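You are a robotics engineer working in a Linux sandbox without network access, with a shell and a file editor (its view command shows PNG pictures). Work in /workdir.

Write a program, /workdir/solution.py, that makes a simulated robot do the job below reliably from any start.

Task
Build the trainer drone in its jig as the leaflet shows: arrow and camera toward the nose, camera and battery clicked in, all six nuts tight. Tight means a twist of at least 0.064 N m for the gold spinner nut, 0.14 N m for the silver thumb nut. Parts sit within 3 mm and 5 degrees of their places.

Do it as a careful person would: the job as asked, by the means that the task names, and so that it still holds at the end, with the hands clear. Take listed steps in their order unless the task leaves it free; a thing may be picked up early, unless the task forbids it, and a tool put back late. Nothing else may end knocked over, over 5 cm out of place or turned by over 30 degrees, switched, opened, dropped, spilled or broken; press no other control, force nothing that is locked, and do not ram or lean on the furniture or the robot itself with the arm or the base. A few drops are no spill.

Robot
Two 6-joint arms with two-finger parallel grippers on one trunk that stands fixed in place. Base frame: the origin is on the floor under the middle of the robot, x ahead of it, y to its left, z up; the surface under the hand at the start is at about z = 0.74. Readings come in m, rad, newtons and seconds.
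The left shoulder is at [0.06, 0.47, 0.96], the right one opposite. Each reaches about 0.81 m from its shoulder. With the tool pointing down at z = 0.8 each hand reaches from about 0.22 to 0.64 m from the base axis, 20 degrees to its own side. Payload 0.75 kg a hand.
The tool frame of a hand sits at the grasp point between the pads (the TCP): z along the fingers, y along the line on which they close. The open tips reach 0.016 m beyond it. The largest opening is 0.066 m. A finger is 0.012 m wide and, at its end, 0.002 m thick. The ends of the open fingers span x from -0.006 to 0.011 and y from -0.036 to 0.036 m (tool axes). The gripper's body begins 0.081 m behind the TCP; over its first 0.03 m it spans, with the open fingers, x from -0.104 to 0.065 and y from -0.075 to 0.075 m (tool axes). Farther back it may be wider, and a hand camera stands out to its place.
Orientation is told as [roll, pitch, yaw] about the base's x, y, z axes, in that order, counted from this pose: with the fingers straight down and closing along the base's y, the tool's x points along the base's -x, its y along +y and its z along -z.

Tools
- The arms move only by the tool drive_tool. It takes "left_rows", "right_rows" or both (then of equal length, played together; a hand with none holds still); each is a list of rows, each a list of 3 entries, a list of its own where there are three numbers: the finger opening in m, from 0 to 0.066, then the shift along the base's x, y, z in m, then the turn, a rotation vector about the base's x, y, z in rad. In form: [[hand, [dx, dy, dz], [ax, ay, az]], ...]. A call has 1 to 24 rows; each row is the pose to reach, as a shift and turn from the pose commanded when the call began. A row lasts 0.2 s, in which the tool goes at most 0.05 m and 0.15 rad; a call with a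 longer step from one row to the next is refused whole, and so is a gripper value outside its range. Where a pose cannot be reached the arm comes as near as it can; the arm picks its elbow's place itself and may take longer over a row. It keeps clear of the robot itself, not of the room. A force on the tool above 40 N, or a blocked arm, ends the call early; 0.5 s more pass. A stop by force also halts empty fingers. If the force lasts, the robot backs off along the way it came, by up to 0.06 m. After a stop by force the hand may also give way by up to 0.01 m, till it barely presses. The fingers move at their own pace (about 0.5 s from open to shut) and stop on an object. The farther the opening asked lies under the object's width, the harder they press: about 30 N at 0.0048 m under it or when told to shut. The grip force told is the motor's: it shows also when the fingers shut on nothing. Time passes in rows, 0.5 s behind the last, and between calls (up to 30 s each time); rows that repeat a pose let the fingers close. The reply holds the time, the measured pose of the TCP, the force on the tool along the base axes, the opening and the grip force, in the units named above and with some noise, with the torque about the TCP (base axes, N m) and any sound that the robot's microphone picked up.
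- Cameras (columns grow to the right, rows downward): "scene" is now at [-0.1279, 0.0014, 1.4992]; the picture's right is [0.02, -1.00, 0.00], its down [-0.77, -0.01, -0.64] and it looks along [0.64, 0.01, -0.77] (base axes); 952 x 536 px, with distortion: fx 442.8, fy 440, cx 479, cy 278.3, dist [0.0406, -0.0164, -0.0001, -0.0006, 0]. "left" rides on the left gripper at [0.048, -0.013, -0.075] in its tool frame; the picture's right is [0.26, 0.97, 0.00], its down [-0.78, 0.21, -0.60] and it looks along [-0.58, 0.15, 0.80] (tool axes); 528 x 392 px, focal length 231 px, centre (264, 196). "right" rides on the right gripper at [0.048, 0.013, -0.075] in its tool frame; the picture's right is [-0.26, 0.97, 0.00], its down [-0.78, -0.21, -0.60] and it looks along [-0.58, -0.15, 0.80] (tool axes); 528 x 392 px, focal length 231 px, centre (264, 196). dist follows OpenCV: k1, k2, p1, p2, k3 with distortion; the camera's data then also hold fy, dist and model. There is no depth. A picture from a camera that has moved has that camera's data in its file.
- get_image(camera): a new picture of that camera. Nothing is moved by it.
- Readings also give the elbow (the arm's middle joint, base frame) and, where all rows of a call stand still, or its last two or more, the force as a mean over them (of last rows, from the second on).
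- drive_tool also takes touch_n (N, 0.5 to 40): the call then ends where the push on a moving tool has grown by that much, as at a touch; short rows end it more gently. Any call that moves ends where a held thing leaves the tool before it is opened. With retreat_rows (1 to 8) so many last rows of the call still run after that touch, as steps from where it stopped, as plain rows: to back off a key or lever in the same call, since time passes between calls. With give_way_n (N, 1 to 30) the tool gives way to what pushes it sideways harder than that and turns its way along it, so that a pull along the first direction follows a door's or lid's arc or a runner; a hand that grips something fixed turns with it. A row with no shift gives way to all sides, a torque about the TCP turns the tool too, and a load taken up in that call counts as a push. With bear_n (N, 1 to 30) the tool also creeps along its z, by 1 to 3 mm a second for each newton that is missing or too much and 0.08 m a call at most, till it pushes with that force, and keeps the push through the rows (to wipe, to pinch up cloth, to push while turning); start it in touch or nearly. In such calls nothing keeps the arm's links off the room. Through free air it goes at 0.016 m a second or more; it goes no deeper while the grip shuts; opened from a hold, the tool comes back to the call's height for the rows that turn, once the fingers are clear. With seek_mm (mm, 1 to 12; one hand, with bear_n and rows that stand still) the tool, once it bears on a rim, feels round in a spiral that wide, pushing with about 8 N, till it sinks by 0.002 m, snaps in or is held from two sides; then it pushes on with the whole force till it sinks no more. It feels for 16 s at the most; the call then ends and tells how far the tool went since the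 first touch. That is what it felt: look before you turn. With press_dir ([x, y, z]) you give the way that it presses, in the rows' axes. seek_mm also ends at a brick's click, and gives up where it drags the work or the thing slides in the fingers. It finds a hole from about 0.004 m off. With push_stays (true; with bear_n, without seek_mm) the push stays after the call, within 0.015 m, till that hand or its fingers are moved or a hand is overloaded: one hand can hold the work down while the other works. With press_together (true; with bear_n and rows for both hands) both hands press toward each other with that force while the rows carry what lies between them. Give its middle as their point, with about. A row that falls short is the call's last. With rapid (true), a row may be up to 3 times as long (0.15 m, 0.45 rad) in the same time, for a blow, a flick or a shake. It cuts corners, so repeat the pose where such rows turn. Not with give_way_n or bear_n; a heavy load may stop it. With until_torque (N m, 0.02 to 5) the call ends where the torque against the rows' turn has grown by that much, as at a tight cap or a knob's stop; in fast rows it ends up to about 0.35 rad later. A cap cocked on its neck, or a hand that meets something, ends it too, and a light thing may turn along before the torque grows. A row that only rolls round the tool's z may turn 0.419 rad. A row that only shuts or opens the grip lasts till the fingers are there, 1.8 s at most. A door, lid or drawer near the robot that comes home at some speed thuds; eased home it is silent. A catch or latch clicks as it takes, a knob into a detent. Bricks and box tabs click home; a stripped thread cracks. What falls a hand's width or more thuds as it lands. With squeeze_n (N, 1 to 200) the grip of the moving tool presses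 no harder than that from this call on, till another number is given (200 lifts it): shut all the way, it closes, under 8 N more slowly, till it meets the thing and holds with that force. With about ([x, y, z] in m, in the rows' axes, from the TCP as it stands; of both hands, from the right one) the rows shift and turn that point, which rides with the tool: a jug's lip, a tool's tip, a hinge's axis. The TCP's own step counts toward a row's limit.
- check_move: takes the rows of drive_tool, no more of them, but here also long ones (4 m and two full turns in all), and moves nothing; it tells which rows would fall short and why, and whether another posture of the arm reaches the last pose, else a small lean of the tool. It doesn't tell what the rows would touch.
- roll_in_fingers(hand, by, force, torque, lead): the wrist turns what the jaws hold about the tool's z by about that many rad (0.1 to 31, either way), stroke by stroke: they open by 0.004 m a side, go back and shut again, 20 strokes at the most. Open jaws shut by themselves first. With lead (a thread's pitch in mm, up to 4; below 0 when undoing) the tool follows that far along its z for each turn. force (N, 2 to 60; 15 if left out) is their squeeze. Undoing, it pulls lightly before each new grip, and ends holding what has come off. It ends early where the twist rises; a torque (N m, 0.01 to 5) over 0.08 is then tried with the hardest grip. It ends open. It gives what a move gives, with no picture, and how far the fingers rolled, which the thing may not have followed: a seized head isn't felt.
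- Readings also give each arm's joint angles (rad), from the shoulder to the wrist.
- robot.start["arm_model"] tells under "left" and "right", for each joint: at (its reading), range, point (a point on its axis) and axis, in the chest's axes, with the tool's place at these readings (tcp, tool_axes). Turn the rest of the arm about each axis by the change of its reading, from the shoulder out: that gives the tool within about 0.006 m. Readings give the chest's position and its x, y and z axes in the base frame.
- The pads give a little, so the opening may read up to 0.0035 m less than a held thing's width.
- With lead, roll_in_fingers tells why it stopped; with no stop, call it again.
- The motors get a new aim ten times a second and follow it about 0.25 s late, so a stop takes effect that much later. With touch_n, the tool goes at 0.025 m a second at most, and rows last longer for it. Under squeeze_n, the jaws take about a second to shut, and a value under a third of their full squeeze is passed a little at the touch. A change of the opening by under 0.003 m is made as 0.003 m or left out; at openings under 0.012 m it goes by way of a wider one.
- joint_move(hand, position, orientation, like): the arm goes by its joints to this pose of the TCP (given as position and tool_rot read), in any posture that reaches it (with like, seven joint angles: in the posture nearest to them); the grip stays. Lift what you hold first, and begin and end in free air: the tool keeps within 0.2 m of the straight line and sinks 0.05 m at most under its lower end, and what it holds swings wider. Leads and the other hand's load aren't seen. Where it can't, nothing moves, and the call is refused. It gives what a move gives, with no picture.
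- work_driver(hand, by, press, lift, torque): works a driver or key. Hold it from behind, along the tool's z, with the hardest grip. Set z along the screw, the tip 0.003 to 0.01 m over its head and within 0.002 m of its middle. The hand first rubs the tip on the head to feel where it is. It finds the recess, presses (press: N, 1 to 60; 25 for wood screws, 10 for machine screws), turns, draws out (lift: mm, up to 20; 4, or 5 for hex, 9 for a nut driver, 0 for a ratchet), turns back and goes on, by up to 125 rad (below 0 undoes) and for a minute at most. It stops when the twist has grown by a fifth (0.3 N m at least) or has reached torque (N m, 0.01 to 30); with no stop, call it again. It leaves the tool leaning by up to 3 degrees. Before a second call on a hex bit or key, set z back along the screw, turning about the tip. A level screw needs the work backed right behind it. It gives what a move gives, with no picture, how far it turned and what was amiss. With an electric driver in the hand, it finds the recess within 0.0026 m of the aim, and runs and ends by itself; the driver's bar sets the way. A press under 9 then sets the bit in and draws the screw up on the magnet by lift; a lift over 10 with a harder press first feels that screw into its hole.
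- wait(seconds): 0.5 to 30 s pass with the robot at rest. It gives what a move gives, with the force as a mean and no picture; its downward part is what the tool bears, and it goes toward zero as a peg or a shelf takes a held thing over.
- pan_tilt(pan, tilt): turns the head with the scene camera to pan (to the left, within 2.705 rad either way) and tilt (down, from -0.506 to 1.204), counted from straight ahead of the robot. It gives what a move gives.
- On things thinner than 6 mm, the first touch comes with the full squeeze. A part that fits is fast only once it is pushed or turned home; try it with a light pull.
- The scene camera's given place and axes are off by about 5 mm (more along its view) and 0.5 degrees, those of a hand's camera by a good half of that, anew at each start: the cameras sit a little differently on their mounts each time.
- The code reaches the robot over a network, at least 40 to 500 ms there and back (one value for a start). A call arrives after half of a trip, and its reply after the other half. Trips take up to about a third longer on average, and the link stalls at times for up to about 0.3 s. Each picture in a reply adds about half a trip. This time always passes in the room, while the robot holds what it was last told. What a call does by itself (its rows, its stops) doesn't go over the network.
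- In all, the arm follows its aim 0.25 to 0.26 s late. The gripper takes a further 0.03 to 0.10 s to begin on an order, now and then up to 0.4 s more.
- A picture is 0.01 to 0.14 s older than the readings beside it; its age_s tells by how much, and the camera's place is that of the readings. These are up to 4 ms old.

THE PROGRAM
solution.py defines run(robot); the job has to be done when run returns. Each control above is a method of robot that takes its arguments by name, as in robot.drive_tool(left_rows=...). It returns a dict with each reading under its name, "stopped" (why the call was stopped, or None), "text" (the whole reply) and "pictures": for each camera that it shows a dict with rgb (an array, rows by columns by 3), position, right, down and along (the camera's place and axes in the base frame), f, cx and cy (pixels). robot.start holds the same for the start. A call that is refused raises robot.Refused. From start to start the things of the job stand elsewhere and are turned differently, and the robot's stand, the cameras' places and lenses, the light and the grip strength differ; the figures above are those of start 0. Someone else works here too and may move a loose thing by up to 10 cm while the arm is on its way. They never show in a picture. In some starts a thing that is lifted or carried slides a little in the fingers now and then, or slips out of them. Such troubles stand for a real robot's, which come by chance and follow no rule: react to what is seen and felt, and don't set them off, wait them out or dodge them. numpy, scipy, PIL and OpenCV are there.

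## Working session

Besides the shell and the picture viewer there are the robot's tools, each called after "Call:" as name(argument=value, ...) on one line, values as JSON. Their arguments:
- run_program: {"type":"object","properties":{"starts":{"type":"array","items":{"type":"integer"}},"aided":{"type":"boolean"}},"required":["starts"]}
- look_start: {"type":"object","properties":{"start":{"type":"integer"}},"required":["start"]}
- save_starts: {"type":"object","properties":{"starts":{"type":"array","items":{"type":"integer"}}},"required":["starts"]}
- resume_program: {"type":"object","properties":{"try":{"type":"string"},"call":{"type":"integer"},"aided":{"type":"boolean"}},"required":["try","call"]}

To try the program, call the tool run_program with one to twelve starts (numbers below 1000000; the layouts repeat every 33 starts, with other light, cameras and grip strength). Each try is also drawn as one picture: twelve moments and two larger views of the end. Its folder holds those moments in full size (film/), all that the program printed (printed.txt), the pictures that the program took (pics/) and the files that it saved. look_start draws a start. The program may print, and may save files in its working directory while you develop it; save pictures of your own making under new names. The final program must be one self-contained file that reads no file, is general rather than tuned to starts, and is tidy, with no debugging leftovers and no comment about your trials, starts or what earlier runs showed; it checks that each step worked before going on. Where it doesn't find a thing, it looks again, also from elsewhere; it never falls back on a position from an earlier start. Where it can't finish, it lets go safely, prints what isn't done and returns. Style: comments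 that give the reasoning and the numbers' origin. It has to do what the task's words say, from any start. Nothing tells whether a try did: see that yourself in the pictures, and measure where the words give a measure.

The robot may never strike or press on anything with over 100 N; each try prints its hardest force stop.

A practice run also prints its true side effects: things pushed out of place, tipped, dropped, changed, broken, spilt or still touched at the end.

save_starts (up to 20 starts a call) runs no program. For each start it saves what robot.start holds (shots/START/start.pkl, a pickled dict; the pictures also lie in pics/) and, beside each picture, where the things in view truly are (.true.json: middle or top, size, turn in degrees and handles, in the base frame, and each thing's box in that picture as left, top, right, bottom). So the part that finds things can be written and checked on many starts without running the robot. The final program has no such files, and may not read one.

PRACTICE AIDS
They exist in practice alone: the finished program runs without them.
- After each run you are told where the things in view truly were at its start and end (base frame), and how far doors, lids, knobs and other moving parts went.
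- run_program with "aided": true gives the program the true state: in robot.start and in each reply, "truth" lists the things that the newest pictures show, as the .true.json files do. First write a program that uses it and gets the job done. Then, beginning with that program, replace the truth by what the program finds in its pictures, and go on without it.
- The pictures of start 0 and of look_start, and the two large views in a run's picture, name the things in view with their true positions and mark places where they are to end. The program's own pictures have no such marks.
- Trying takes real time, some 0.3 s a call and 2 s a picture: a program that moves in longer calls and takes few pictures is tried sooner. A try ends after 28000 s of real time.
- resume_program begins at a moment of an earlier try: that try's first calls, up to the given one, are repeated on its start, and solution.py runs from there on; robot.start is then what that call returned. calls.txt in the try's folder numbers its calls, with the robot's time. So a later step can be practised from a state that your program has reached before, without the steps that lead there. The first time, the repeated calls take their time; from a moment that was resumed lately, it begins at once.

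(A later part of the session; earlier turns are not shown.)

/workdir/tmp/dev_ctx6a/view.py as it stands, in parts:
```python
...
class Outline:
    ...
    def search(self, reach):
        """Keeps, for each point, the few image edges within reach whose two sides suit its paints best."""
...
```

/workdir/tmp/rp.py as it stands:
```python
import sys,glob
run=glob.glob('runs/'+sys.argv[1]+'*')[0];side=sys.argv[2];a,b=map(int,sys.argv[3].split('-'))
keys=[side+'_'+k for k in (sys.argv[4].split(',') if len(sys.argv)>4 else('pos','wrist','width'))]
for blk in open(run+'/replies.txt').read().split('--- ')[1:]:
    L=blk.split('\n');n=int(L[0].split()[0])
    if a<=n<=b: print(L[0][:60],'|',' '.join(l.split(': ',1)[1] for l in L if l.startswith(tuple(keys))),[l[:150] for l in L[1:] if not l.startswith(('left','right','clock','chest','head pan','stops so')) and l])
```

Call:
run_program(starts=[101,102,103,104,105,106,107,108], aided=true)

```text
start 101: the program ran to its end; ended at 2291 s after 823 calls; force stops 1, the hardest at 40 N; side effects: tq nut is still touched; picture: runs/040_start101/film.png
truly, at the start (base frame, m): bottom plate middle [0.617, -0.247, 0.774], turned 126.0 degrees; red motor arm middle [0.395, -0.292, 0.76], turned -7.0 degrees; red motor arm middle [0.344, -0.364, 0.76], turned -6.0 degrees; grey motor arm middle [0.388, -0.446, 0.76], turned 1.0 degrees; grey motor arm middle [0.474, -0.611, 0.76], turned -6.0 degrees; clamp plate middle [0.642, -0.407, 0.761], turned -91.0 degrees; autopilot board middle [0.339, 0.197, 0.748], turned 117.0 degrees; battery plate middle [0.555, -0.492, 0.755], turned -93.0 degrees; white propeller middle [0.454, 0.277, 0.764], turned 0.0 degrees; blue propeller middle [0.586,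 0.279, 0.764], turned 0.0 degrees; white propeller middle [0.454, 0.141, 0.764], turned 0.0 degrees; blue propeller middle [0.586, 0.143, 0.764], turned 0.0 degrees; yellow camera middle [0.265, -0.084, 0.751], turned 161.0 degrees; silver thumb nut middle [0.384, 0.048, 0.746], turned -142.0 degrees; silver thumb nut middle [0.535, 0.058, 0.746], turned -137.0 degrees; trainer battery middle [0.355, -0.038, 0.756], turned 11.0 degrees
truly, at the end (base frame, m): bottom plate middle [0.494, -0.099, 0.791], turned -90.0 degrees; red motor arm middle [0.452, -0.048, 0.787], turned 137.0 degrees; red motor arm middle [0.452, -0.151, 0.787], turned -136.0 degrees; grey motor arm middle [0.559, -0.048, 0.787], turned 43.0 degrees; grey motor arm middle [0.56, -0.151, 0.787], turned -44.0 degrees; clamp plate middle [0.505, -0.099, 0.787], turned -90.0 degrees; autopilot board middle [0.506, -0.099, 0.783], turned -90.0 degrees; battery plate middle [0.505, -0.1, 0.808], turned 90.0 degrees; white propeller middle [0.454, 0.277, 0.764], turned 0.0 degrees; blue propeller middle [0.586, 0.279, 0.764], turned 0.0 degrees; white propeller middle [0.454, 0.141, 0.764], turned 0.0 degrees; blue propeller middle [0.586, 0.143, 0.764], turned 0.0 degrees; yellow camera middle [0.427, -0.099, 0.781], turned -90.0 degrees; silver thumb nut middle [0.454, -0.099, 0.812], turned 81.0 degrees; silver thumb nut middle [0.558, -0.099, 0.812], turned -166.0 degrees; trainer battery middle [0.355, -0.038, 0.756], turned 11.0 degrees

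start 102: the program ran to its end; ended at 3986 s after 1520 calls; force stops 2, the hardest at 40 N; side effects: none; picture: runs/040_start102/film.png
truly, at the start (base frame, m): bottom plate middle [0.612, -0.178, 0.776], turned 140.0 degrees; red motor arm middle [0.389, -0.211, 0.76], turned -4.0 degrees; red motor arm middle [0.357, -0.281, 0.76], turned -1.0 degrees; grey motor arm middle [0.414, -0.35, 0.76], turned -10.0 degrees; grey motor arm middle [0.304, -0.402, 0.76], turned 90.0 degrees; clamp plate middle [0.56, -0.308, 0.765], turned -90.0 degrees; autopilot board middle [0.352, 0.386, 0.748], turned -30.0 degrees; battery plate middle [0.566, -0.411, 0.755], turned -91.0 degrees; white propeller middle [0.454, 0.377, 0.764], turned 0.0 degrees; blue propeller middle [0.586, 0.379, 0.764], turned 0.0 degrees; white propeller middle [0.443, 0.233, 0.767], turned -8.0 degrees; blue propeller middle [0.586, 0.243, 0.764], turned 0.0 degrees; yellow camera middle [0.487, -0.15, 0.751], turned 83.0 degrees; silver thumb nut middle [0.42, 0.426, 0.746], turned -41.0 degrees; silver thumb nut middle [0.311, 0.325, 0.746], turned -23.0 degrees; trainer battery middle [0.336, -0.149, 0.756], turned -101.0 degrees
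truly, at the end (base frame, m): bottom plate middle [0.493, 0.0, 0.791], turned -90.0 degrees; red motor arm middle [0.452, 0.053, 0.787], turned 135.0 degrees; red motor arm middle [0.45, -0.05, 0.787], turned -138.0 degrees; grey motor arm middle [0.559, 0.052, 0.787], turned 42.0 degrees; grey motor arm middle [0.557, -0.052, 0.788], turned -45.0 degrees; clamp plate middle [0.504, 0.001, 0.787], turned -90.0 degrees; autopilot board middle [0.504, 0.001, 0.783], turned -90.0 degrees; battery plate middle [0.505, 0.0, 0.808], turned -90.0 degrees; white propeller middle [0.578, -0.089, 0.796], turned -166.0 degrees; blue propeller middle [0.418, -0.069, 0.796], turned 70.0 degrees; white propeller middle [0.432, 0.087, 0.796], turned 0.0 degrees; blue propeller middle [0.608, 0.077, 0.796], turned -38.0 degrees; yellow camera middle [0.426, 0.0, 0.781], turned -90.0 degrees; silver thumb nut middle [0.453, 0.0, 0.812], turned 109.0 degrees; silver thumb nut middle [0.557, 0.0, 0.812], turned 100.0 degrees; trainer battery middle [0.505, 0.0, 0.822], turned 90.0 degrees

start 103: the program ran to its end; ended at 4353 s after 1604 calls; force stops 1, the hardest at 40 N; side effects: none; picture: runs/040_start103/film.png
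truly, at the start (base frame, m): bottom plate middle [0.524, -0.201, 0.776], turned -170.0 degrees; red motor arm middle [0.365, -0.234, 0.76], turned -7.0 degrees; red motor arm middle [0.361, -0.355, 0.76], turned 140.0 degrees; grey motor arm middle [0.398, -0.516, 0.76], turned 78.0 degrees; grey motor arm middle [0.557, -0.548, 0.76], turned -1.0 degrees; clamp plate middle [0.735, -0.283, 0.755], turned -20.0 degrees; autopilot board middle [0.375, 0.109, 0.748], turned 72.0 degrees; battery plate middle [0.57, -0.393, 0.755], turned -80.0 degrees; white propeller middle [0.454, 0.327, 0.764], turned 0.0 degrees; blue propeller middle [0.586, 0.329, 0.764], turned 0.0 degrees; white propeller middle [0.454, 0.191, 0.764], turned 0.0 degrees; blue propeller middle [0.573, 0.202, 0.765], turned 6.0 degrees; yellow camera middle [0.534, 0.094, 0.751], turned -71.0 degrees; silver thumb nut middle [0.29, 0.246, 0.746], turned 8.0 degrees; silver thumb nut middle [0.306, -0.01, 0.746], turned 144.0 degrees; trainer battery middle [0.342, -0.107, 0.756], turned -173.0 degrees
truly, at the end (base frame, m): bottom plate middle [0.493, -0.05, 0.791], turned -90.0 degrees; red motor arm middle [0.452, 0.002, 0.787], turned 137.0 degrees; red motor arm middle [0.453, -0.103, 0.787], turned -134.0 degrees; grey motor arm middle [0.559, 0.003, 0.788], turned 45.0 degrees; grey motor arm middle [0.558, -0.104, 0.788], turned -46.0 degrees; clamp plate middle [0.506, -0.05, 0.787], turned -90.0 degrees; autopilot board middle [0.506, -0.05, 0.783], turned -90.0 degrees; battery plate middle [0.505, -0.05, 0.808], turned 90.0 degrees; white propeller middle [0.415, 0.021, 0.796], turned -89.0 degrees; blue propeller middle [0.423, -0.124, 0.796], turned 73.0 degrees; white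 propeller middle [0.601, -0.128, 0.796], turned 54.0 degrees; blue propeller middle [0.595, 0.052, 0.796], turned 81.0 degrees; yellow camera middle [0.427, -0.049, 0.781], turned -90.0 degrees; silver thumb nut middle [0.453, -0.049, 0.812], turned -104.0 degrees; trainer battery middle [0.505, -0.05, 0.822], turned 90.0 degrees; gold spinner nut middle [0.424, -0.006, 0.755], turned -9.0 degrees

start 104: the program ran to its end; ended at 4585 s after 1637 calls; force stops 0; side effects: none; picture: runs/040_start104/film.png
truly, at the start (base frame, m): bottom plate middle [0.605, -0.159, 0.773], turned 133.0 degrees; red motor arm middle [0.298, -0.185, 0.76], turned -7.0 degrees; red motor arm middle [0.326, -0.269, 0.76], turned -27.0 degrees; grey motor arm middle [0.353, -0.396, 0.76], turned 10.0 degrees; grey motor arm middle [0.475, -0.514, 0.76], turned -4.0 degrees; clamp plate middle [0.496, -0.315, 0.765], turned -88.0 degrees; autopilot board middle [0.303, -0.001, 0.748], turned -134.0 degrees; battery plate middle [0.509, -0.392, 0.755], turned -87.0 degrees; white propeller middle [0.404, 0.377, 0.764], turned 0.0 degrees; blue propeller middle [0.536, 0.379, 0.764], turned 0.0 degrees; white propeller middle [0.393, 0.225, 0.75], turned 2.0 degrees; blue propeller middle [0.536, 0.243, 0.764], turned 0.0 degrees; yellow camera middle [0.27, 0.083, 0.751], turned -167.0 degrees; silver thumb nut middle [0.301, 0.433, 0.746], turned 77.0 degrees; silver thumb nut middle [0.28, 0.244, 0.746], turned -71.0 degrees; trainer battery middle [0.432, -0.187, 0.756], turned 175.0 degrees
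truly, at the end (base frame, m): bottom plate middle [0.443, 0.0, 0.791], turned -90.0 degrees; red motor arm middle [0.402, 0.052, 0.787], turned 135.0 degrees; red motor arm middle [0.402, -0.051, 0.787], turned -136.0 degrees; grey motor arm middle [0.508, 0.054, 0.787], turned 45.0 degrees; grey motor arm middle [0.509, -0.052, 0.788], turned -45.0 degrees; clamp plate middle [0.455, 0.0, 0.787], turned 90.0 degrees; autopilot board middle [0.455, 0.0, 0.783], turned -90.0 degrees; battery plate middle [0.456, 0.0, 0.808], turned 90.0 degrees; white propeller middle [0.375, 0.099, 0.796], turned 61.0 degrees; blue propeller middle [0.378, -0.077, 0.796], turned 30.0 degrees; white propeller middle [0.553, -0.098, 0.796], turned -46.0 degrees; blue propeller middle [0.555, 0.097, 0.796], turned 30.0 degrees; yellow camera middle [0.377, 0.0, 0.781], turned -90.0 degrees; silver thumb nut middle [0.403, 0.0, 0.812], turned -154.0 degrees; silver thumb nut middle [0.507, 0.0, 0.812], turned 6.0 degrees; trainer battery middle [0.456, 0.0, 0.822], turned 90.0 degrees

start 105: the program ran to its end; ended at 2205 s after 824 calls; force stops 3, the hardest at 40 N; side effects: tq nut is still touched; picture: runs/040_start105/film.png
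truly, at the start (base frame, m): bottom plate middle [0.608, -0.128, 0.773], turned 73.0 degrees; red motor arm middle [0.417, -0.21, 0.76], turned -2.0 degrees; red motor arm middle [0.435, -0.272, 0.76], turned -7.0 degrees; grey motor arm middle [0.455, -0.441, 0.76], turned 59.0 degrees; grey motor arm middle [0.362, -0.465, 0.76], turned 78.0 degrees; clamp plate middle [0.594, -0.298, 0.765], turned -87.0 degrees; autopilot board middle [0.397, -0.141, 0.748], turned -58.0 degrees; battery plate middle [0.748, -0.263, 0.745], turned -114.0 degrees; white propeller middle [0.504, 0.377, 0.764], turned 0.0 degrees; blue propeller middle [0.636, 0.379, 0.764], turned 0.0 degrees; white propeller middle [0.471, 0.211, 0.744], turned 3.0 degrees; blue propeller middle [0.636, 0.243, 0.764], turned 0.0 degrees; yellow camera middle [0.35, 0.01, 0.751], turned -17.0 degrees; silver thumb nut middle [0.427, 0.467, 0.746], turned 179.0 degrees; silver thumb nut middle [0.454, 0.123, 0.746], turned -2.0 degrees; trainer battery middle [0.389, -0.071, 0.756], turned 86.0 degrees
truly, at the end (base frame, m): bottom plate middle [0.543, 0.0, 0.791], turned -90.0 degrees; red motor arm middle [0.5, 0.051, 0.788], turned 138.0 degrees; red motor arm middle [0.501, -0.052, 0.788], turned -136.0 degrees; grey motor arm middle [0.606, 0.054, 0.788], turned 47.0 degrees; grey motor arm middle [0.608, -0.052, 0.788], turned -43.0 degrees; clamp plate middle [0.555, 0.0, 0.788], turned -90.0 degrees; battery plate middle [0.554, 0.0, 0.808], turned -90.0 degrees; white propeller middle [0.504, 0.377, 0.764], turned 0.0 degrees; blue propeller middle [0.636, 0.379, 0.764], turned 0.0 degrees; white propeller middle [0.471, 0.211, 0.744], turned 3.0 degrees; blue propeller middle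 [0.636, 0.243, 0.764], turned 0.0 degrees; yellow camera middle [0.476, 0.0, 0.781], turned -90.0 degrees; silver thumb nut middle [0.503, 0.0, 0.812], turned 85.0 degrees; silver thumb nut middle [0.607, 0.0, 0.814], turned 83.0 degrees; trainer battery middle [0.389, -0.071, 0.756], turned 86.0 degrees; gold spinner nut middle [0.404, 0.292, 0.747], turned -19.0 degrees

start 106: the program ran to its end; ended at 4656 s after 1627 calls; force stops 0; side effects: none; picture: runs/040_start106/film.png
truly, at the start (base frame, m): bottom plate middle [0.529, -0.284, 0.774], turned 53.0 degrees; red motor arm middle [0.35, -0.336, 0.76], turned 18.0 degrees; red motor arm middle [0.347, -0.425, 0.76], turned 2.0 degrees; grey motor arm middle [0.399, -0.603, 0.76], turned -32.0 degrees; grey motor arm middle [0.368, -0.503, 0.76], turned -179.0 degrees; clamp plate middle [0.714, -0.393, 0.755], turned 45.0 degrees; autopilot board middle [0.613, -0.008, 0.748], turned -19.0 degrees; battery plate middle [0.555, -0.508, 0.755], turned -76.0 degrees; white propeller middle [0.454, 0.227, 0.764], turned 0.0 degrees; blue propeller middle [0.586, 0.229, 0.764], turned 0.0 degrees; white propeller middle [0.454, 0.091, 0.764], turned 0.0 degrees; blue propeller middle [0.586, 0.093, 0.764], turned 0.0 degrees; yellow camera middle [0.532, -0.009, 0.751], turned 51.0 degrees; silver thumb nut middle [0.292, -0.016, 0.746], turned 27.0 degrees; silver thumb nut middle [0.331, -0.1, 0.746], turned -122.0 degrees; trainer battery middle [0.325, -0.229, 0.756], turned -25.0 degrees
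truly, at the end (base frame, m): bottom plate middle [0.493, -0.15, 0.791], turned -90.0 degrees; red motor arm middle [0.453, -0.097, 0.787], turned 135.0 degrees; red motor arm middle [0.453, -0.203, 0.787], turned -135.0 degrees; grey motor arm middle [0.558, -0.203, 0.788], turned -46.0 degrees; grey motor arm middle [0.559, -0.097, 0.787], turned 45.0 degrees; clamp plate middle [0.505, -0.15, 0.787], turned 90.0 degrees; autopilot board middle [0.505, -0.15, 0.783], turned -90.0 degrees; battery plate middle [0.505, -0.15, 0.808], turned 90.0 degrees; white propeller middle [0.421, -0.047, 0.796], turned 85.0 degrees; blue propeller middle [0.421, -0.223, 0.796], turned 74.0 degrees; white propeller middle [0.604, -0.246, 0.796], turned -32.0 degrees; blue propeller middle [0.59, -0.077, 0.796], turned -106.0 degrees; yellow camera middle [0.427, -0.15, 0.781], turned -89.0 degrees; silver thumb nut middle [0.453, -0.15, 0.812], turned 47.0 degrees; trainer battery middle [0.505, -0.15, 0.822], turned 90.0 degrees; gold spinner nut middle [0.418, -0.062, 0.809], turned -161.0 degrees

start 107: the program ran to its end; ended at 1906 s after 762 calls; force stops 0; side effects: tq nut is still touched; picture: runs/040_start107/film.png
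truly, at the start (base frame, m): bottom plate middle [0.637, -0.174, 0.774], turned 97.0 degrees; red motor arm middle [0.38, -0.138, 0.76], turned -38.0 degrees; red motor arm middle [0.4, -0.239, 0.76], turned -1.0 degrees; grey motor arm middle [0.41, -0.494, 0.76], turned 10.0 degrees; grey motor arm middle [0.381, -0.319, 0.76], turned -21.0 degrees; clamp plate middle [0.545, -0.31, 0.765], turned -94.0 degrees; autopilot board middle [0.667, -0.092, 0.748], turned 84.0 degrees; battery plate middle [0.56, -0.386, 0.755], turned -95.0 degrees; white propeller middle [0.453, 0.377, 0.764], turned 0.0 degrees; blue propeller middle [0.585, 0.379, 0.764], turned 0.0 degrees; white propeller middle [0.444, 0.256, 0.75], turned 8.0 degrees; blue propeller middle [0.586, 0.243, 0.764], turned 0.0 degrees; yellow camera middle [0.335, 0.107, 0.751], turned -11.0 degrees; silver thumb nut middle [0.487, 0.473, 0.746], turned 20.0 degrees; silver thumb nut middle [0.36, 0.256, 0.746], turned -155.0 degrees; trainer battery middle [0.325, -0.007, 0.756], turned -33.0 degrees
truly, at the end (base frame, m): bottom plate middle [0.494, 0.0, 0.791], turned -90.0 degrees; red motor arm middle [0.453, 0.052, 0.788], turned 135.0 degrees; red motor arm middle [0.454, -0.053, 0.788], turned -134.0 degrees; grey motor arm middle [0.559, -0.052, 0.788], turned -45.0 degrees; grey motor arm middle [0.557, 0.054, 0.788], turned 47.0 degrees; clamp plate middle [0.505, -0.001, 0.788], turned -90.0 degrees; autopilot board middle [0.506, -0.001, 0.784], turned -90.0 degrees; battery plate middle [0.506, -0.001, 0.808], turned -90.0 degrees; white propeller middle [0.453, 0.377, 0.764], turned 0.0 degrees; blue propeller middle [0.585, 0.379, 0.764], turned 0.0 degrees; white propeller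 middle [0.444, 0.256, 0.75], turned 8.0 degrees; blue propeller middle [0.586, 0.243, 0.764], turned 0.0 degrees; yellow camera middle [0.427, 0.0, 0.781], turned -90.0 degrees; silver thumb nut middle [0.454, 0.0, 0.812], turned -105.0 degrees; silver thumb nut middle [0.558, 0.0, 0.814], turned 116.0 degrees; trainer battery middle [0.325, -0.007, 0.756], turned -33.0 degrees

start 108: the program ran to its end; ended at 1768 s after 797 calls; force stops 0; side effects: none; picture: runs/040_start108/film.png
truly, at the start (base frame, m): bottom plate middle [0.562, -0.163, 0.773], turned -89.0 degrees; red motor arm middle [0.312, 0.162, 0.76], turned 84.0 degrees; red motor arm middle [0.309, -0.235, 0.76], turned 21.0 degrees; grey motor arm middle [0.348, -0.336, 0.76], turned 6.0 degrees; grey motor arm middle [0.412, -0.501, 0.76], turned -130.0 degrees; clamp plate middle [0.504, -0.282, 0.765], turned 134.0 degrees; autopilot board middle [0.312, 0.004, 0.748], turned 68.0 degrees; battery plate middle [0.529, -0.381, 0.755], turned -88.0 degrees; white propeller middle [0.404, 0.377, 0.764], turned 0.0 degrees; blue propeller middle [0.536, 0.379, 0.764], turned 0.0 degrees; white propeller middle [0.404, 0.241, 0.764], turned 0.0 degrees; blue propeller middle [0.536, 0.243, 0.764], turned 0.0 degrees; yellow camera middle [0.538, 0.13, 0.751], turned -40.0 degrees; silver thumb nut middle [0.422, 0.5, 0.746], turned 15.0 degrees; silver thumb nut middle [0.434, -0.165, 0.746], turned -56.0 degrees; trainer battery middle [0.286, -0.142, 0.756], turned -26.0 degrees
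truly, at the end (base frame, m): bottom plate middle [0.612, 0.205, 0.767], turned -26.0 degrees; red motor arm middle [0.546, 0.193, 0.762], turned -162.0 degrees; red motor arm middle [0.64, 0.144, 0.763], turned -74.0 degrees; grey motor arm middle [0.591, 0.286, 0.762], turned 111.0 degrees; grey motor arm middle [0.688, 0.241, 0.762], turned 21.0 degrees; clamp plate middle [0.617, 0.216, 0.765], turned 154.0 degrees; autopilot board middle [0.617, 0.216, 0.761], turned -26.0 degrees; battery plate middle [0.617, 0.216, 0.785], turned 154.0 degrees; white propeller middle [0.404, 0.377, 0.764], turned 0.0 degrees; blue propeller middle [0.536, 0.379, 0.764], turned 0.0 degrees; white propeller middle [0.404, 0.241, 0.764], turned 0.0 degrees; blue propeller middle [0.536, 0.243, 0.764], turned 0.0 degrees; yellow camera middle [0.583, 0.146, 0.757], turned -27.0 degrees; silver thumb nut middle [0.595, 0.169, 0.793], turned 19.0 degrees; silver thumb nut middle [0.641, 0.263, 0.789], turned 122.0 degrees; trainer battery middle [0.286, -0.142, 0.756], turned -26.0 degrees
```

```bash
cd /workdir; cat > tmp/sum.py <<'E'
import sys,glob,re
for d in sorted(glob.glob(f'/workdir/runs/{sys.argv[1]}*')):
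    L=open(d+'/out.txt').read().split('\n');print('==',d.split('/')[-1],' '.join(l.split()[0]+':'+l.split()[-1] for l in L if 'MARK step' in l))
    step=-1
    for l in L:
        if 'MARK step' in l: step=l.split()[-1]
        if re.search('TROUBLE|FINISHED|END|Error|REFUSED|thud|crack'+('|'+sys.argv[2] if len(sys.argv)>2 else ''),l): print('  ',f'[{step}]',l[:150].replace('the force on the tool passed its limit at 40 N (the readings are from after','40N'))
E
python tmp/sum.py 040
```

```text
== 040_start101 81:0 109:1 153:2 181:3 213:4 241:5 269:6 360:7 413:8 440:9 511:10
   [6]  321 TROUBLE the right hand was stopped: stopped in row 7 (right hand): 40N th
   [10]  615 TROUBLE the right hand was stopped: stopped in row 12 (right hand): the held thing left the tool; the commanded pose is now the measured one 
   [10]  646 TROUBLE the right hand was stopped: stopped in row 13 (right hand): the held thing left the tool; the commanded pose is now the measured one 
   [10]  656 TROUBLE the right hand was stopped: stopped in row 13 (right hand): the held thing left the tool; the commanded pose is now the measured one 
   [10]  675 TROUBLE the right hand was stopped: stopped in row 13 (right hand): the held thing left the tool; the commanded pose is now the measured one 
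   [10]  718 TROUBLE the right hand was stopped: stopped in row 13 (right hand): the held thing left the tool; the commanded pose is now the measured one 
   [10]  730 TROUBLE the right hand was stopped: stopped in row 13 (right hand): the held thing left the tool; the commanded pose is now the measured one 
   [10]  749 TROUBLE the right hand was stopped: stopped in row 13 (right hand): the held thing left the tool; the commanded pose is now the measured one 
   [10]  768 TROUBLE the right hand was stopped: stopped in row 13 (right hand): the held thing left the tool; the commanded pose is now the measured one 
   [10]  823 TROUBLE the right hand was stopped: stopped in row 13 (right hand): the held thing left the tool; the commanded pose is now the measured one 
   [10]  823 END rss 304 cpu 137.63 clock 2291.20 wall 1449.90
== 040_start102 79:0 107:1 156:2 188:3 217:4 245:5 273:6 359:7 547:8 598:9 688:10 1018:11 1054:12 1091:13 1127:14 1162:15 1225:16 1373:17
   [7]  471 TROUBLE the left hand was stopped: stopped in row 4 (left hand): 40N the 
   [7]  511 TROUBLE the left hand was stopped: stopped in row 4 (left hand): 40N the 
   [10]  735 TROUBLE no hand gets at the thumb nut 
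   [10]  773 TROUBLE the thumb nut cannot be brought there as it is held 
   [17] 1424 TROUBLE the spinner nut is not where it should be 
   [17] 1447 TROUBLE no hand gets at the spinner nut 
   [17] 1463 TROUBLE no hand gets at the spinner nut 
   [17] 1479 TROUBLE no hand gets at the spinner nut 
   [17] 1495 TROUBLE no hand gets at the spinner nut 
   [17] 1520 TROUBLE no hand gets at the spinner nut 
   [17] 1520 END rss 337 cpu 346.95 clock 3985.30 wall 2242.01
== 040_start103 79:0 107:1 222:2 255:3 283:4 309:5 340:6 447:7 502:8 531:9 606:10 888:11 919:12 983:13 1080:14 1120:15 1175:16 1403:17 1547:18
   [1]  115 TROUBLE the grey motor arm has moved 
   [1]  122 TROUBLE the grey motor arm is not where it should be 
   [6]  411 TROUBLE the right hand was stopped: stopped in row 6 (right hand): 40N th
   [10]  755 TROUBLE the thumb nut gives way 
   [10]  765 TROUBLE the right hand was stopped: stopped in row 5 (right hand): the held thing left the tool; the commanded pose is now the measured one 
   [10]  776 TROUBLE the right hand was stopped: stopped in row 14 (right hand): the held thing left the tool; the commanded pose is now the measured one 
   [10]  790 TROUBLE the right hand was stopped: stopped in row 13 (right hand): the held thing left the tool; the commanded pose is now the measured one 
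   [13] 1031 TROUBLE the right hand was stopped: stopped in row 4 (right hand): the held thing left the tool; the commanded pose is now the measured one 
   [16] 1246 TROUBLE the left hand was stopped: stopped in row 20 (left hand): the held thing left the tool; the commanded pose is now the measured one 
   [18] 1604 TROUBLE the spinner nut is not where it should be 
   [18] 1604 END rss 330 cpu 244.17 clock 4352.40 wall 2393.83
== 040_start104 79:0 107:1 156:2 184:3 213:4 240:5 267:6 341:7 371:8 398:9 496:10 767:11 800:12 836:13 895:14 933:15 975:16 1183:17 1322:18 1444:19
   [16] 1042 TROUBLE the spinner nut does not go in 
   [19] 1533 TROUBLE the spinner nut gives way 
   [19] 1637 FINISHED []
   [19] 1637 END rss 316 cpu 213.13 clock 4585.10 wall 2853.80
== 040_start105 79:0 127:1 187:2 219:3 270:4 306:5 393:6 443:7 495:8 548:9 673:10
   [3]  234 TROUBLE the right hand was stopped: stopped in row 16 (right hand): 40N t
   [5]  354 TROUBLE the clamp plate does not go in 
   [7]  453 TROUBLE the autopilot board has moved 
   [7]  460 TROUBLE the autopilot board is not where it should be 
   [9]  587 TROUBLE the right hand was stopped: stopped in row 12 (right hand): 40N t
   [9]  636 TROUBLE the right hand was stopped: stopped in row 13 (right hand): 40N t
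   [10]  772 TROUBLE the right hand was stopped: stopped in row 7 (right hand): the held thing left the tool; the commanded pose is now the measured one 
   [10]  789 TROUBLE the right hand was stopped: stopped in row 10 (right hand): the held thing left the tool; the commanded pose is now the measured one 
   [10]  811 TROUBLE the right hand was stopped: stopped in row 11 (right hand): the held thing left the tool; the commanded pose is now the measured one 
   [10]  824 TROUBLE the right hand was stopped: stopped in row 16 (right hand): the held thing left the tool; the commanded pose is now the measured one 
   [10]  824 END rss 358 cpu 143.60 clock 2204.80 wall 1276.32
== 040_start106 80:0 109:1 156:2 209:3 235:4 264:5 293:6 367:7 395:8 424:9 493:10 684:11 714:12 801:13 857:14 914:15 977:16 1131:17 1263:18 1490:19
   [2]  163 TROUBLE the grey motor arm is not where it should be 
   [2]  175 TROUBLE the grey motor arm is not where it should be 
   [12]  740 TROUBLE the blue propeller cannot be brought there as it is held 
   [18] 1344 TROUBLE the spinner nut does not go in 
   [19] 1627 FINISHED []
   [19] 1627 END rss 328 cpu 231.44 clock 4656.20 wall 2564.12
== 040_start107 79:0 126:1 177:2 227:3 304:4 336:5 365:6 412:7 443:8 491:9 574:10
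   [3]  264 TROUBLE the red motor arm does not sit right 
   [3]  277 TROUBLE the red motor arm does not sit right 
   [10]  680 TROUBLE the left hand was stopped: stopped in row 22 (left hand): the held thing left the tool; the commanded pose is now the measured one 
   [10]  690 TROUBLE the left hand was stopped: stopped in row 22 (left hand): the held thing left the tool; the commanded pose is now the measured one 
   [10]  704 TROUBLE the left hand was stopped: stopped in row 9 (left hand): the held thing left the tool; the commanded pose is now the measured one 
   [10]  715 TROUBLE the left hand was stopped: stopped in row 11 (left hand): the held thing left the tool; the commanded pose is now the measured one 
   [10]  728 TROUBLE the left hand was stopped: stopped in row 10 (left hand): the held thing left the tool; the commanded pose is now the measured one 
   [10]  742 TROUBLE the left hand was stopped: stopped in row 22 (left hand): the held thing left the tool; the commanded pose is now the measured one 
   [10]  752 TROUBLE the left hand was stopped: stopped in row 11 (left hand): the held thing left the tool; the commanded pose is now the measured one 
   [10]  762 TROUBLE the left hand was stopped: stopped in row 23 (left hand): the held thing left the tool; the commanded pose is now the measured one 
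   [10]  762 END rss 319 cpu 152.94 clock 1905.90 wall 1110.17
== 040_start108 79:0 107:1 207:2 303:3 330:4 364:5 392:6 458:7 489:8 526:9 628:10
   [1]  113 TROUBLE the grey motor arm is not where it should be 
   [2]  261 TROUBLE the grey motor arm does not go in 
   [10]  668 TROUBLE the left hand was stopped: stopped in row 16 (left hand): the arm was blocked (hand on something outside); the commanded pose is now the 
   [10]  673 TROUBLE the thumb nut is not where it should be 
   [10]  697 SOUND heard: thud
   [10]  767 TROUBLE no hand gets at the thumb nut 
   [10]  773 TROUBLE no hand gets at the thumb nut 
   [10]  779 TROUBLE no hand gets at the thumb nut 
   [10]  785 TROUBLE no hand gets at the thumb nut 
   [10]  791 TROUBLE no hand gets at the thumb nut 
   [10]  797 TROUBLE no hand gets at the thumb nut 
   [10]  797 END rss 328 cpu 273.01 clock 1768.10 wall 1186.62
```

```bash
cd /workdir; f(){ awk -v a=$2 -v b=$3 '$1>=a && $1<=b' runs/$1/out.txt | grep -v "in hand\|refit\|settle\|STOP\|MARK" | cut -c1-130; }; f 040_start101 545 660; echo; f 040_start107 640 715
```

```text
 546   stroke 10 [ 0.6 -0.1 -0.3] [-0.8  0.4 -0.2] 18.50 8.70 tz 0.01
 548   stroke 10 [-0.5 -0.7 -0.2] [-1.1  0.9 -0.4] 19.10 8.40 tz 0.08
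 550   stroke 10 [ 0.2  0.4 -0.6] [-0.6  0.5 -0.4] 19.50 8.60 tz 0.05
 552   stroke 10 [-0.1  0.1 -0.3] [-0.5  0.4 -0.6] 19.10 7.80 tz 0.05
 556 nut 3.64 -> [0.2 -0.1 3.6 | -0.0 0.0 0.0] 0.57 ([0.454, -0.099], 0.809, -113.0, 0)
 557   stroke 10 [ 0.3 -1.  -0. ] [-1.   0.8 -0.5] 18.20 8.70 tz 0.02
 559   stroke 10 [ 0.6 -1.1 -0.2] [-1.8  0.6 -0.4] 18.50 8.90 tz 0.13
 561   stroke 10 [-0.2 -0.1 -0.1] [-0.9  0.6 -0.2] 19.10 8.10 tz 0.09
 563   stroke 10 [0.2 0.1 0. ] [-0.6  0.3 -0.7] 19.50 8.00 tz 0.00
 565   stroke 10 [-0.8  0.3  0. ] [ 0.   0.3 -0.5] 19.10 7.50 tz 0.06
 567   stroke 10 [ 0.2  0.4 -0.4] [-0.4  0.1 -0.7] 18.20 8.40 tz 0.05
 571 nut 1.91 -> [0.3 0.1 2.0 | 0.0 0.0 0.0] 0.56 ([0.454, -0.099], 0.807, -141.0, 0)
 572   stroke 10 [-0.5 -0.9  0.3] [-1.1  0.4 -0.4] 18.20 8.30 tz 0.04
 574   stroke 10 [-0.5  0.5  0. ] [-0.3  0.1  0. ] 18.80 8.30 tz 0.07
 576   stroke 10 [-1.   0.8  0. ] [ 0.  -0.2 -0.5] 19.10 8.40 tz 0.02
 580 nut 1.12 -> [0.2 -0.1 0.9 | 0.0 0.0 0.0] 0.55 ([0.453, -0.099], 0.806, -174.0, 0)
 581   stroke 24 [ 0.5  0.9 -0.1] [-0.3  0.3 -0.3] 18.80 22.30 tz 0.00
 583   stroke 24 [0.7 1.4 0. ] [-0.1 -0.5 -0.8] 19.10 22.40 tz 0.08
 585   stroke 24 [ 0.  -1.2 -0.2] [-1.5  1.  -0.3] 17.80 20.20 tz 0.15
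 589 nut 0.50 -> [0.2 -0.0 0.6 | 0.0 0.0 0.0] 0.52 ([0.454, -0.099], 0.806, 174.0, 0)
 589   tighten 0.37 0.06
 590   stroke 30 [-1.  -0.1 -0.5] [-0.6  0.1 -0.2] 18.20 27.40 tz 0.13
 592   stroke 30 [-0.6  0.3  0.7] [-0.3  0.7  0.6] 18.20 28.00 tz 0.32
 593   CLINCH 0.17
 594 stroke right 128.00 lean -36.00
 597 frame [-0.4 -0.7 0.1 | 0.3 -0.4 0.2] 0.52 2984.14
 597 nut 1.10 -> [0.2 1.0 1.5 | 0.0 0.0 -0.0] 0.64 ([0.557, -0.1], 0.806, 85.0, 0)
 601 frame [-0.4 -0.4 0.4 | 0.1 -0.1 -0.4] 0.45 7820.85
 601 nut 1.51 -> [0.6 0.6 0.8 | -0.0 0.0 0.0] 0.69 ([0.557, -0.1], 0.806, 85.0, 0)
 602   stroke 24 [-0.7 -1.   1.4] [-1.4  1.5  1.2] 17.80 22.60 tz 0.30
 604   stroke 24 [-0.2 -0.6  1.2] [-1.2  1.2  0.7] 18.20 20.80 tz 0.21
 606   stroke 24 [0.2 0.3 0.9] [ 0.4 -0.2  0.3] 17.80 19.30 tz 0.24
 610 nut 0.50 -> [1.2 0.8 0.3 | -0.0 0.0 0.0] 0.69 ([0.557, -0.1], 0.806, -137.0, 0)
 610   tighten 0.52 0.14
 611   stroke 24 [-0.2 -1.   1. ] [ 0.5 -0.7 -0.7] 18.50 23.10 tz 0.07
 613   stroke 24 [-0.7  0.6  1. ] [ 2.1 -2.   2.4] 18.80 25.10 tz 0.23
 615 TROUBLE the right hand was stopped: stopped in row 12 (right hand): the held thing left the tool; the commanded pose is now t
 618 stroke right 128.00 lean -36.00
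 620 frame [0.3 -0.1 -0.4 | 0.1 -0.4 0.4] 0.54 2799.62
 620 nut 0.33 -> [0.7 0.9 0.9 | 0.0 0.0 -0.0] 0.62 ([0.557, -0.099], 0.806, -160.0, 0)
 624 frame [-0.2 0.1 -0.1 | 0.1 -0.1 -0.3] 0.44 7600.91
 624 nut 0.85 -> [0.8 1.0 0.5 | -0.0 -0.0 0.0] 0.69 ([0.557, -0.099], 0.806, -160.0, 0)
 625   stroke 24 [1.7 0.4 1.5] [ 1.3 -2.  -0.1] 19.10 22.50 tz 0.18
 627   stroke 24 [ 1.1 -1.1  1.6] [ 1.4 -2.  -0.2] 19.10 23.50 tz 0.19
 629   stroke 24 [-0.   0.8  1.4] [ 2.1 -2.4 -0.3] 19.10 21.70 tz 0.25
 633 nut 0.48 -> [1.0 0.1 0.7 | 0.0 -0.0 0.0] 0.71 ([0.557, -0.1], 0.806, -165.0, 0)
 633   tighten -0.24 0.13
 633   again [-0.087  2.482  1.176]
 638   stroke 30 [ 1.1 -0.8  1.4] [0.3 1.6 2.5] 18.50 28.10 tz 0.09
 640   stroke 30 [-0.5  1.1  1.3] [0.6 1.9 0.8] 18.80 28.10 tz -0.00
 641   CLINCH -0.04
 641   again [-1.051  2.11   1.493]
 646 TROUBLE the right hand was stopped: stopped in row 13 (right hand): the held thing left the tool; the commanded pose is now t
 649 stroke right 128.00 lean -36.00
 651 frame [0.1 -0.3 -0.4 | 0.2 -0.3 0.3] 0.53 2957.55
 651 nut 0.68 -> [1.0 0.8 0.8 | 0.0 0.0 0.0] 0.66 ([0.557, -0.1], 0.806, -166.0, 0)
 655 frame [-0.4 -0.3 0.0 | 0.1 -0.1 -0.2] 0.47 7775.61
 655 nut 0.81 -> [1.2 0.8 0.4 | 0.0 0.0 0.0] 0.69 ([0.557, -0.1], 0.806, -166.0, 0)
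 656 TROUBLE the right hand was stopped: stopped in row 13 (right hand): the held thing left the tool; the commanded pose is now t
 659 stroke right 128.00 lean -36.00

 640   stroke 10 [0.7 0.1 0.4] [-0.4 -1.  -1. ] 18.10 8.30 tz -0.01
 642   stroke 10 [ 0.8 -0.2  0.4] [-0.4 -0.2 -1.9] 18.10 8.30 tz -0.03
 644   stroke 10 [-0.1 -0.5  0.2] [ 0.1  0.1 -1.2] 18.10 7.90 tz 0.08
 648 nut 1.35 -> [1.1 0.1 1.5 | 0.0 -0.0 -0.0] 0.61 ([0.454, 0.0], 0.807, 0.0, 0)
 649   stroke 24 [-0.   0.   0.1] [ 0.3 -0.3 -1.2] 17.80 21.30 tz -0.08
 651   stroke 24 [1.1 0.4 0.2] [-0.  -0.4 -1.2] 17.80 21.50 tz -0.05
 653   stroke 24 [-0.1  1.  -0.1] [ 0.4  0.7 -1.4] 17.80 22.50 tz 0.13
 657 nut 0.67 -> [1.1 -0.0 0.4 | 0.1 -0.0 -0.0] 0.60 ([0.453, 0.0], 0.806, -44.0, 0)
 657   tighten 1.29 -0.01
 658   stroke 24 [ 0.7  0.  -0.1] [-0.  -0.2 -1.1] 17.80 21.40 tz 0.14
 660   stroke 24 [-0.1  0.7  0. ] [ 0.6 -0.1 -1.1] 17.80 21.40 tz 0.11
 662   stroke 24 [ 0.6 -0.   0.1] [ 0.3 -0.5 -1. ] 18.90 24.90 tz 0.19
 666 nut 0.42 -> [1.1 -0.1 0.0 | 0.0 -0.0 -0.0] 0.63 ([0.454, 0.0], 0.806, -71.0, 0)
 666   tighten 0.47 0.10
 667   stroke 24 [0.2 0.2 0.8] [1.2 1.3 0.2] 18.40 21.30 tz 0.15
 669   stroke 24 [-0.4 -0.8  0.4] [ 0.5  0.9 -1.1] 18.10 20.70 tz 0.26
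 671   stroke 24 [ 0.2 -0.5  0.1] [ 0.8  1.4 -0.7] 18.10 20.70 tz 0.24
 675 nut 0.03 -> [1.1 0.5 0.0 | 0.0 -0.0 -0.0] 0.62 ([0.454, 0.0], 0.806, -85.0, 0)
 675   tighten 0.00 0.20
 676   stroke 30 [-0.4 -0.7  0.2] [ 1.3 -0.9  0.1] 17.80 29.20 tz 0.19
 678   stroke 30 [-0.1  0.3  0.2] [ 0.9 -0.6 -0.4] 17.50 29.10 tz 0.04
 679   CLINCH 0.07
 680 TROUBLE the left hand was stopped: stopped in row 22 (left hand): the held thing left the tool; the commanded pose is now the
 683 stroke left 128.00 lean -32.00
 685 frame [0.5 -1.2 0.4 | 0.4 0.0 0.2] 0.54 4292.12
 685 nut 0.02 -> [-0.0 1.2 0.2 | 0.0 -0.0 0.0] 0.60 ([0.454, 0.0], 0.806, -100.0, 0)
 689 frame [0.5 -0.9 0.6 | 0.3 -0.0 0.2] 0.48 9747.46
 689 nut 0.24 -> [0.2 0.6 -0.4 | 0.0 -0.0 -0.0] 0.61 ([0.454, 0.0], 0.806, -100.0, 0)
 690 TROUBLE the left hand was stopped: stopped in row 22 (left hand): the held thing left the tool; the commanded pose is now the
 693 stroke left 128.00 lean -32.00
 695 frame [0.2 -1.2 0.4 | 0.2 -0.0 0.2] 0.53 4461.60
 695 nut -0.38 -> [-0.2 1.0 -0.1 | 0.0 0.0 0.0] 0.59 ([0.454, 0.0], 0.806, -101.0, 0)
 699 frame [0.5 -0.7 0.7 | 0.2 0.0 0.1] 0.46 9962.61
 699 nut -0.07 -> [0.2 0.5 -0.4 | -0.0 -0.0 -0.0] 0.56 ([0.454, 0.0], 0.806, -101.0, 0)
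 699   again [-3.429  0.223 -3.427]
 704 TROUBLE the left hand was stopped: stopped in row 9 (left hand): the held thing left the tool; the commanded pose is now the 
 707 stroke left 128.00 lean -32.00
 710 frame [0.2 -0.4 0.5 | 0.2 -0.1 0.0] 0.52 4494.54
 710 nut -0.36 -> [-0.0 0.5 -0.3 | 0.0 0.0 0.0] 0.58 ([0.454, 0.001], 0.806, -102.0, 0)
 714 frame [0.4 -0.0 0.7 | 0.1 0.1 0.0] 0.48 9809.01
 714 nut -0.30 -> [0.1 0.6 -0.4 | 0.0 -0.0 -0.0] 0.58 ([0.454, 0.001], 0.806, -102.0, 0)
 715 TROUBLE the left hand was stopped: stopped in row 11 (left hand): the held thing left the tool; the commanded pose is now the
```

```bash
cd /workdir; for r in 613-615 645-646 656-656 675-675; do python tmp/rp.py 040_start101 right $r pos,wrist,width,grip| cut -c1-130; done; for r in 676-680 690-690 704-704 715-715 728-728; do python tmp/rp.py 040_start107 left $r pos,wrist,width,grip| cut -c1-130; done;  f(){ awk -v a=$2 -v b=$3 '$1>=a && $1<=b' runs/$1/out.txt | grep -v "in hand\|refit\|settle\|STOP\|MARK" | cut -c1-130; }; f 040_start108 640 700; python tmp/nv.py 040_start101 4 250 601-601 655-655
```

```text
613 drive_tool {'squeeze_n': 24} | [0.5561, -0.0973, 0.8353] [-16.9, -20.6, 4.7] 0.0188 25.1 []
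614 drive_tool {} | [0.5574, -0.1056, 0.8275] [-21.0, -8.9, 3.9] 0.029 0.2 []
615 drive_tool {'squeeze_n': 24} | [0.5547, -0.1011, 0.8351] [-9.4, -5.6, -1.3] 0.0 19.0 ['stopped in row 12 (right hand): the hel
645 drive_tool {} | [0.558, -0.1062, 0.8271] [3.9, -0.6, 8.3] 0.029 0.1 []
646 drive_tool {'squeeze_n': 24} | [0.5564, -0.1001, 0.835] [0.7, 0.4, 0.9] 0.0 15.6 ['stopped in row 13 (right hand): the held th
656 drive_tool {'squeeze_n': 24} | [0.5568, -0.1006, 0.8352] [2.1, 2.5, 1.4] 0.0 16.8 ['stopped in row 13 (right hand): the held t
675 drive_tool {'squeeze_n': 30} | [0.5537, -0.1014, 0.8346] [3.7, 2.2, 1.1] 0.0 21.5 ['stopped in row 13 (right hand): the held t
676 drive_tool {'squeeze_n': 30} | [0.4573, 0.0157, 0.8301] [13.1, -19.0, -6.8] 0.0178 29.2 []
677 drive_tool {} | [0.4513, 0.0127, 0.8276] [-15.0, 24.5, 0.5] 0.0289 0.0 []
678 drive_tool {'squeeze_n': 30} | [0.4569, 0.016, 0.8295] [12.8, -18.9, -6.4] 0.0175 29.1 []
679 drive_tool {} | [0.4518, 0.0126, 0.827] [-14.2, 25.3, 2.1] 0.0286 0.1 []
680 drive_tool {'squeeze_n': 24} | [0.4618, 0.0088, 0.8474] [19.3, -13.3, 2.7] 0.0 22.9 ['stopped in row 22 (left hand): the held 
690 drive_tool {'squeeze_n': 24} | [0.4594, 0.0092, 0.8479] [-16.0, 13.2, -0.8] 0.0 4.2 ['stopped in row 22 (left hand): the held 
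704 drive_tool {'squeeze_n': 24} | [0.4552, 0.0142, 0.8345] [-7.3, 11.0, -1.1] 0.0 22.3 ['stopped in row 9 (left hand): the held t
715 drive_tool {'squeeze_n': 24} | [0.4571, 0.0132, 0.8353] [0.4, -1.8, 0.6] 0.0 23.3 ['stopped in row 11 (left hand): the held th
728 drive_tool {'squeeze_n': 24} | [0.4561, 0.0133, 0.8348] [1.3, -3.1, 0.4] 0.0 20.7 ['stopped in row 10 (left hand): the held th
 642 grasp miss [-0.2 -0.3 1.2 | 0.0 0.0 0.0]
 643 closed 17.60 of 19.60 [-0.3 -0.1 0.8 | 0.0 -0.0 0.0]
 645    slid [-0.8 -0.2 -1.2 | -0.1 1.6 -0.1] 0.79
 645    slid [-0.7 -0.3 -1.3 | -0.5 1.6 0.4] 0.79
 648    slid [-1.2 -0.3 -1.0 | 0.1 -1.8 0.4] 0.65
 648    slid [-4.1 0.3 1.1 | 1.9 -18.0 1.4] 0.71
 648 frame [-1.0 -1.3 -0.6 | 0.6 -0.3 -0.0] 0.57 4046.89
 648 host [0.2 0.1 -0.0 | 0.0 -0.0 -0.3] 0.70 416.81
 650 frame [-0.6 -1.4 -0.4 | 0.7 -0.3 -0.0] 0.54 4234.62
 650 host [0.1 0.4 -0.0 | 0.0 0.0 -0.1] 0.69 433.65
 651 peck 0 [0. 0.] [-0.1 -1.3  1.2]
 652 frame [-0.4 -1.4 -0.6 | 0.7 -0.1 0.1] 0.56 3930.65
 652 host [0.4 -0.0 -0.0 | 0.0 0.0 -0.0] 0.68 474.36
 652 seen [-0.6 -0.7  1.3]
 653 down [-0.4 0.9 1.4 | 0.2 0.4 -0.2]
 655 stroke left 128.00 lean -4.00
 658 frame [-0.8 -2.0 -0.7 | 0.4 -0.4 0.2] 0.52 5809.24
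 658 nut 5.22 -> [0.8 1.3 5.0 | -0.0 -0.0 119.8] 0.65 ([0.403, 0.0], 0.811, 141.0, 0)
 662 frame [-0.7 -2.0 -0.7 | 0.3 -0.3 0.2] 0.46 11300.49
 662 nut 5.03 -> [0.9 1.5 5.6 | 0.1 -0.0 -0.0] 0.58 ([0.403, 0.0], 0.811, 141.0, 0)
 663   stroke 10 [-1.   0.2 -1.3] [ 1.1  4.  -1.9] 17.30 9.30 tz 2.00
 665   stroke 10 [-0.2  0.3  0.1] [ 1.5  2.9 -0.4] 17.60 8.30 tz 0.62
 668 TROUBLE the left hand was stopped: stopped in row 16 (left hand): the arm was blocked (hand on something outside); the comman
 671 stroke left 128.00 lean -4.00
 673 frame [-0.5 0.3 -0.4 | 0.1 -0.1 -0.0] 0.12 5638.84
 673 nut 5.62 -> [0.7 1.4 5.9 | 0.0 0.0 -0.0] 0.14 ([0.409, -0.002], 0.838, -84.0, 15)
 673 TROUBLE the thumb nut is not where it should be 
 697 SOUND heard: thud
4
```

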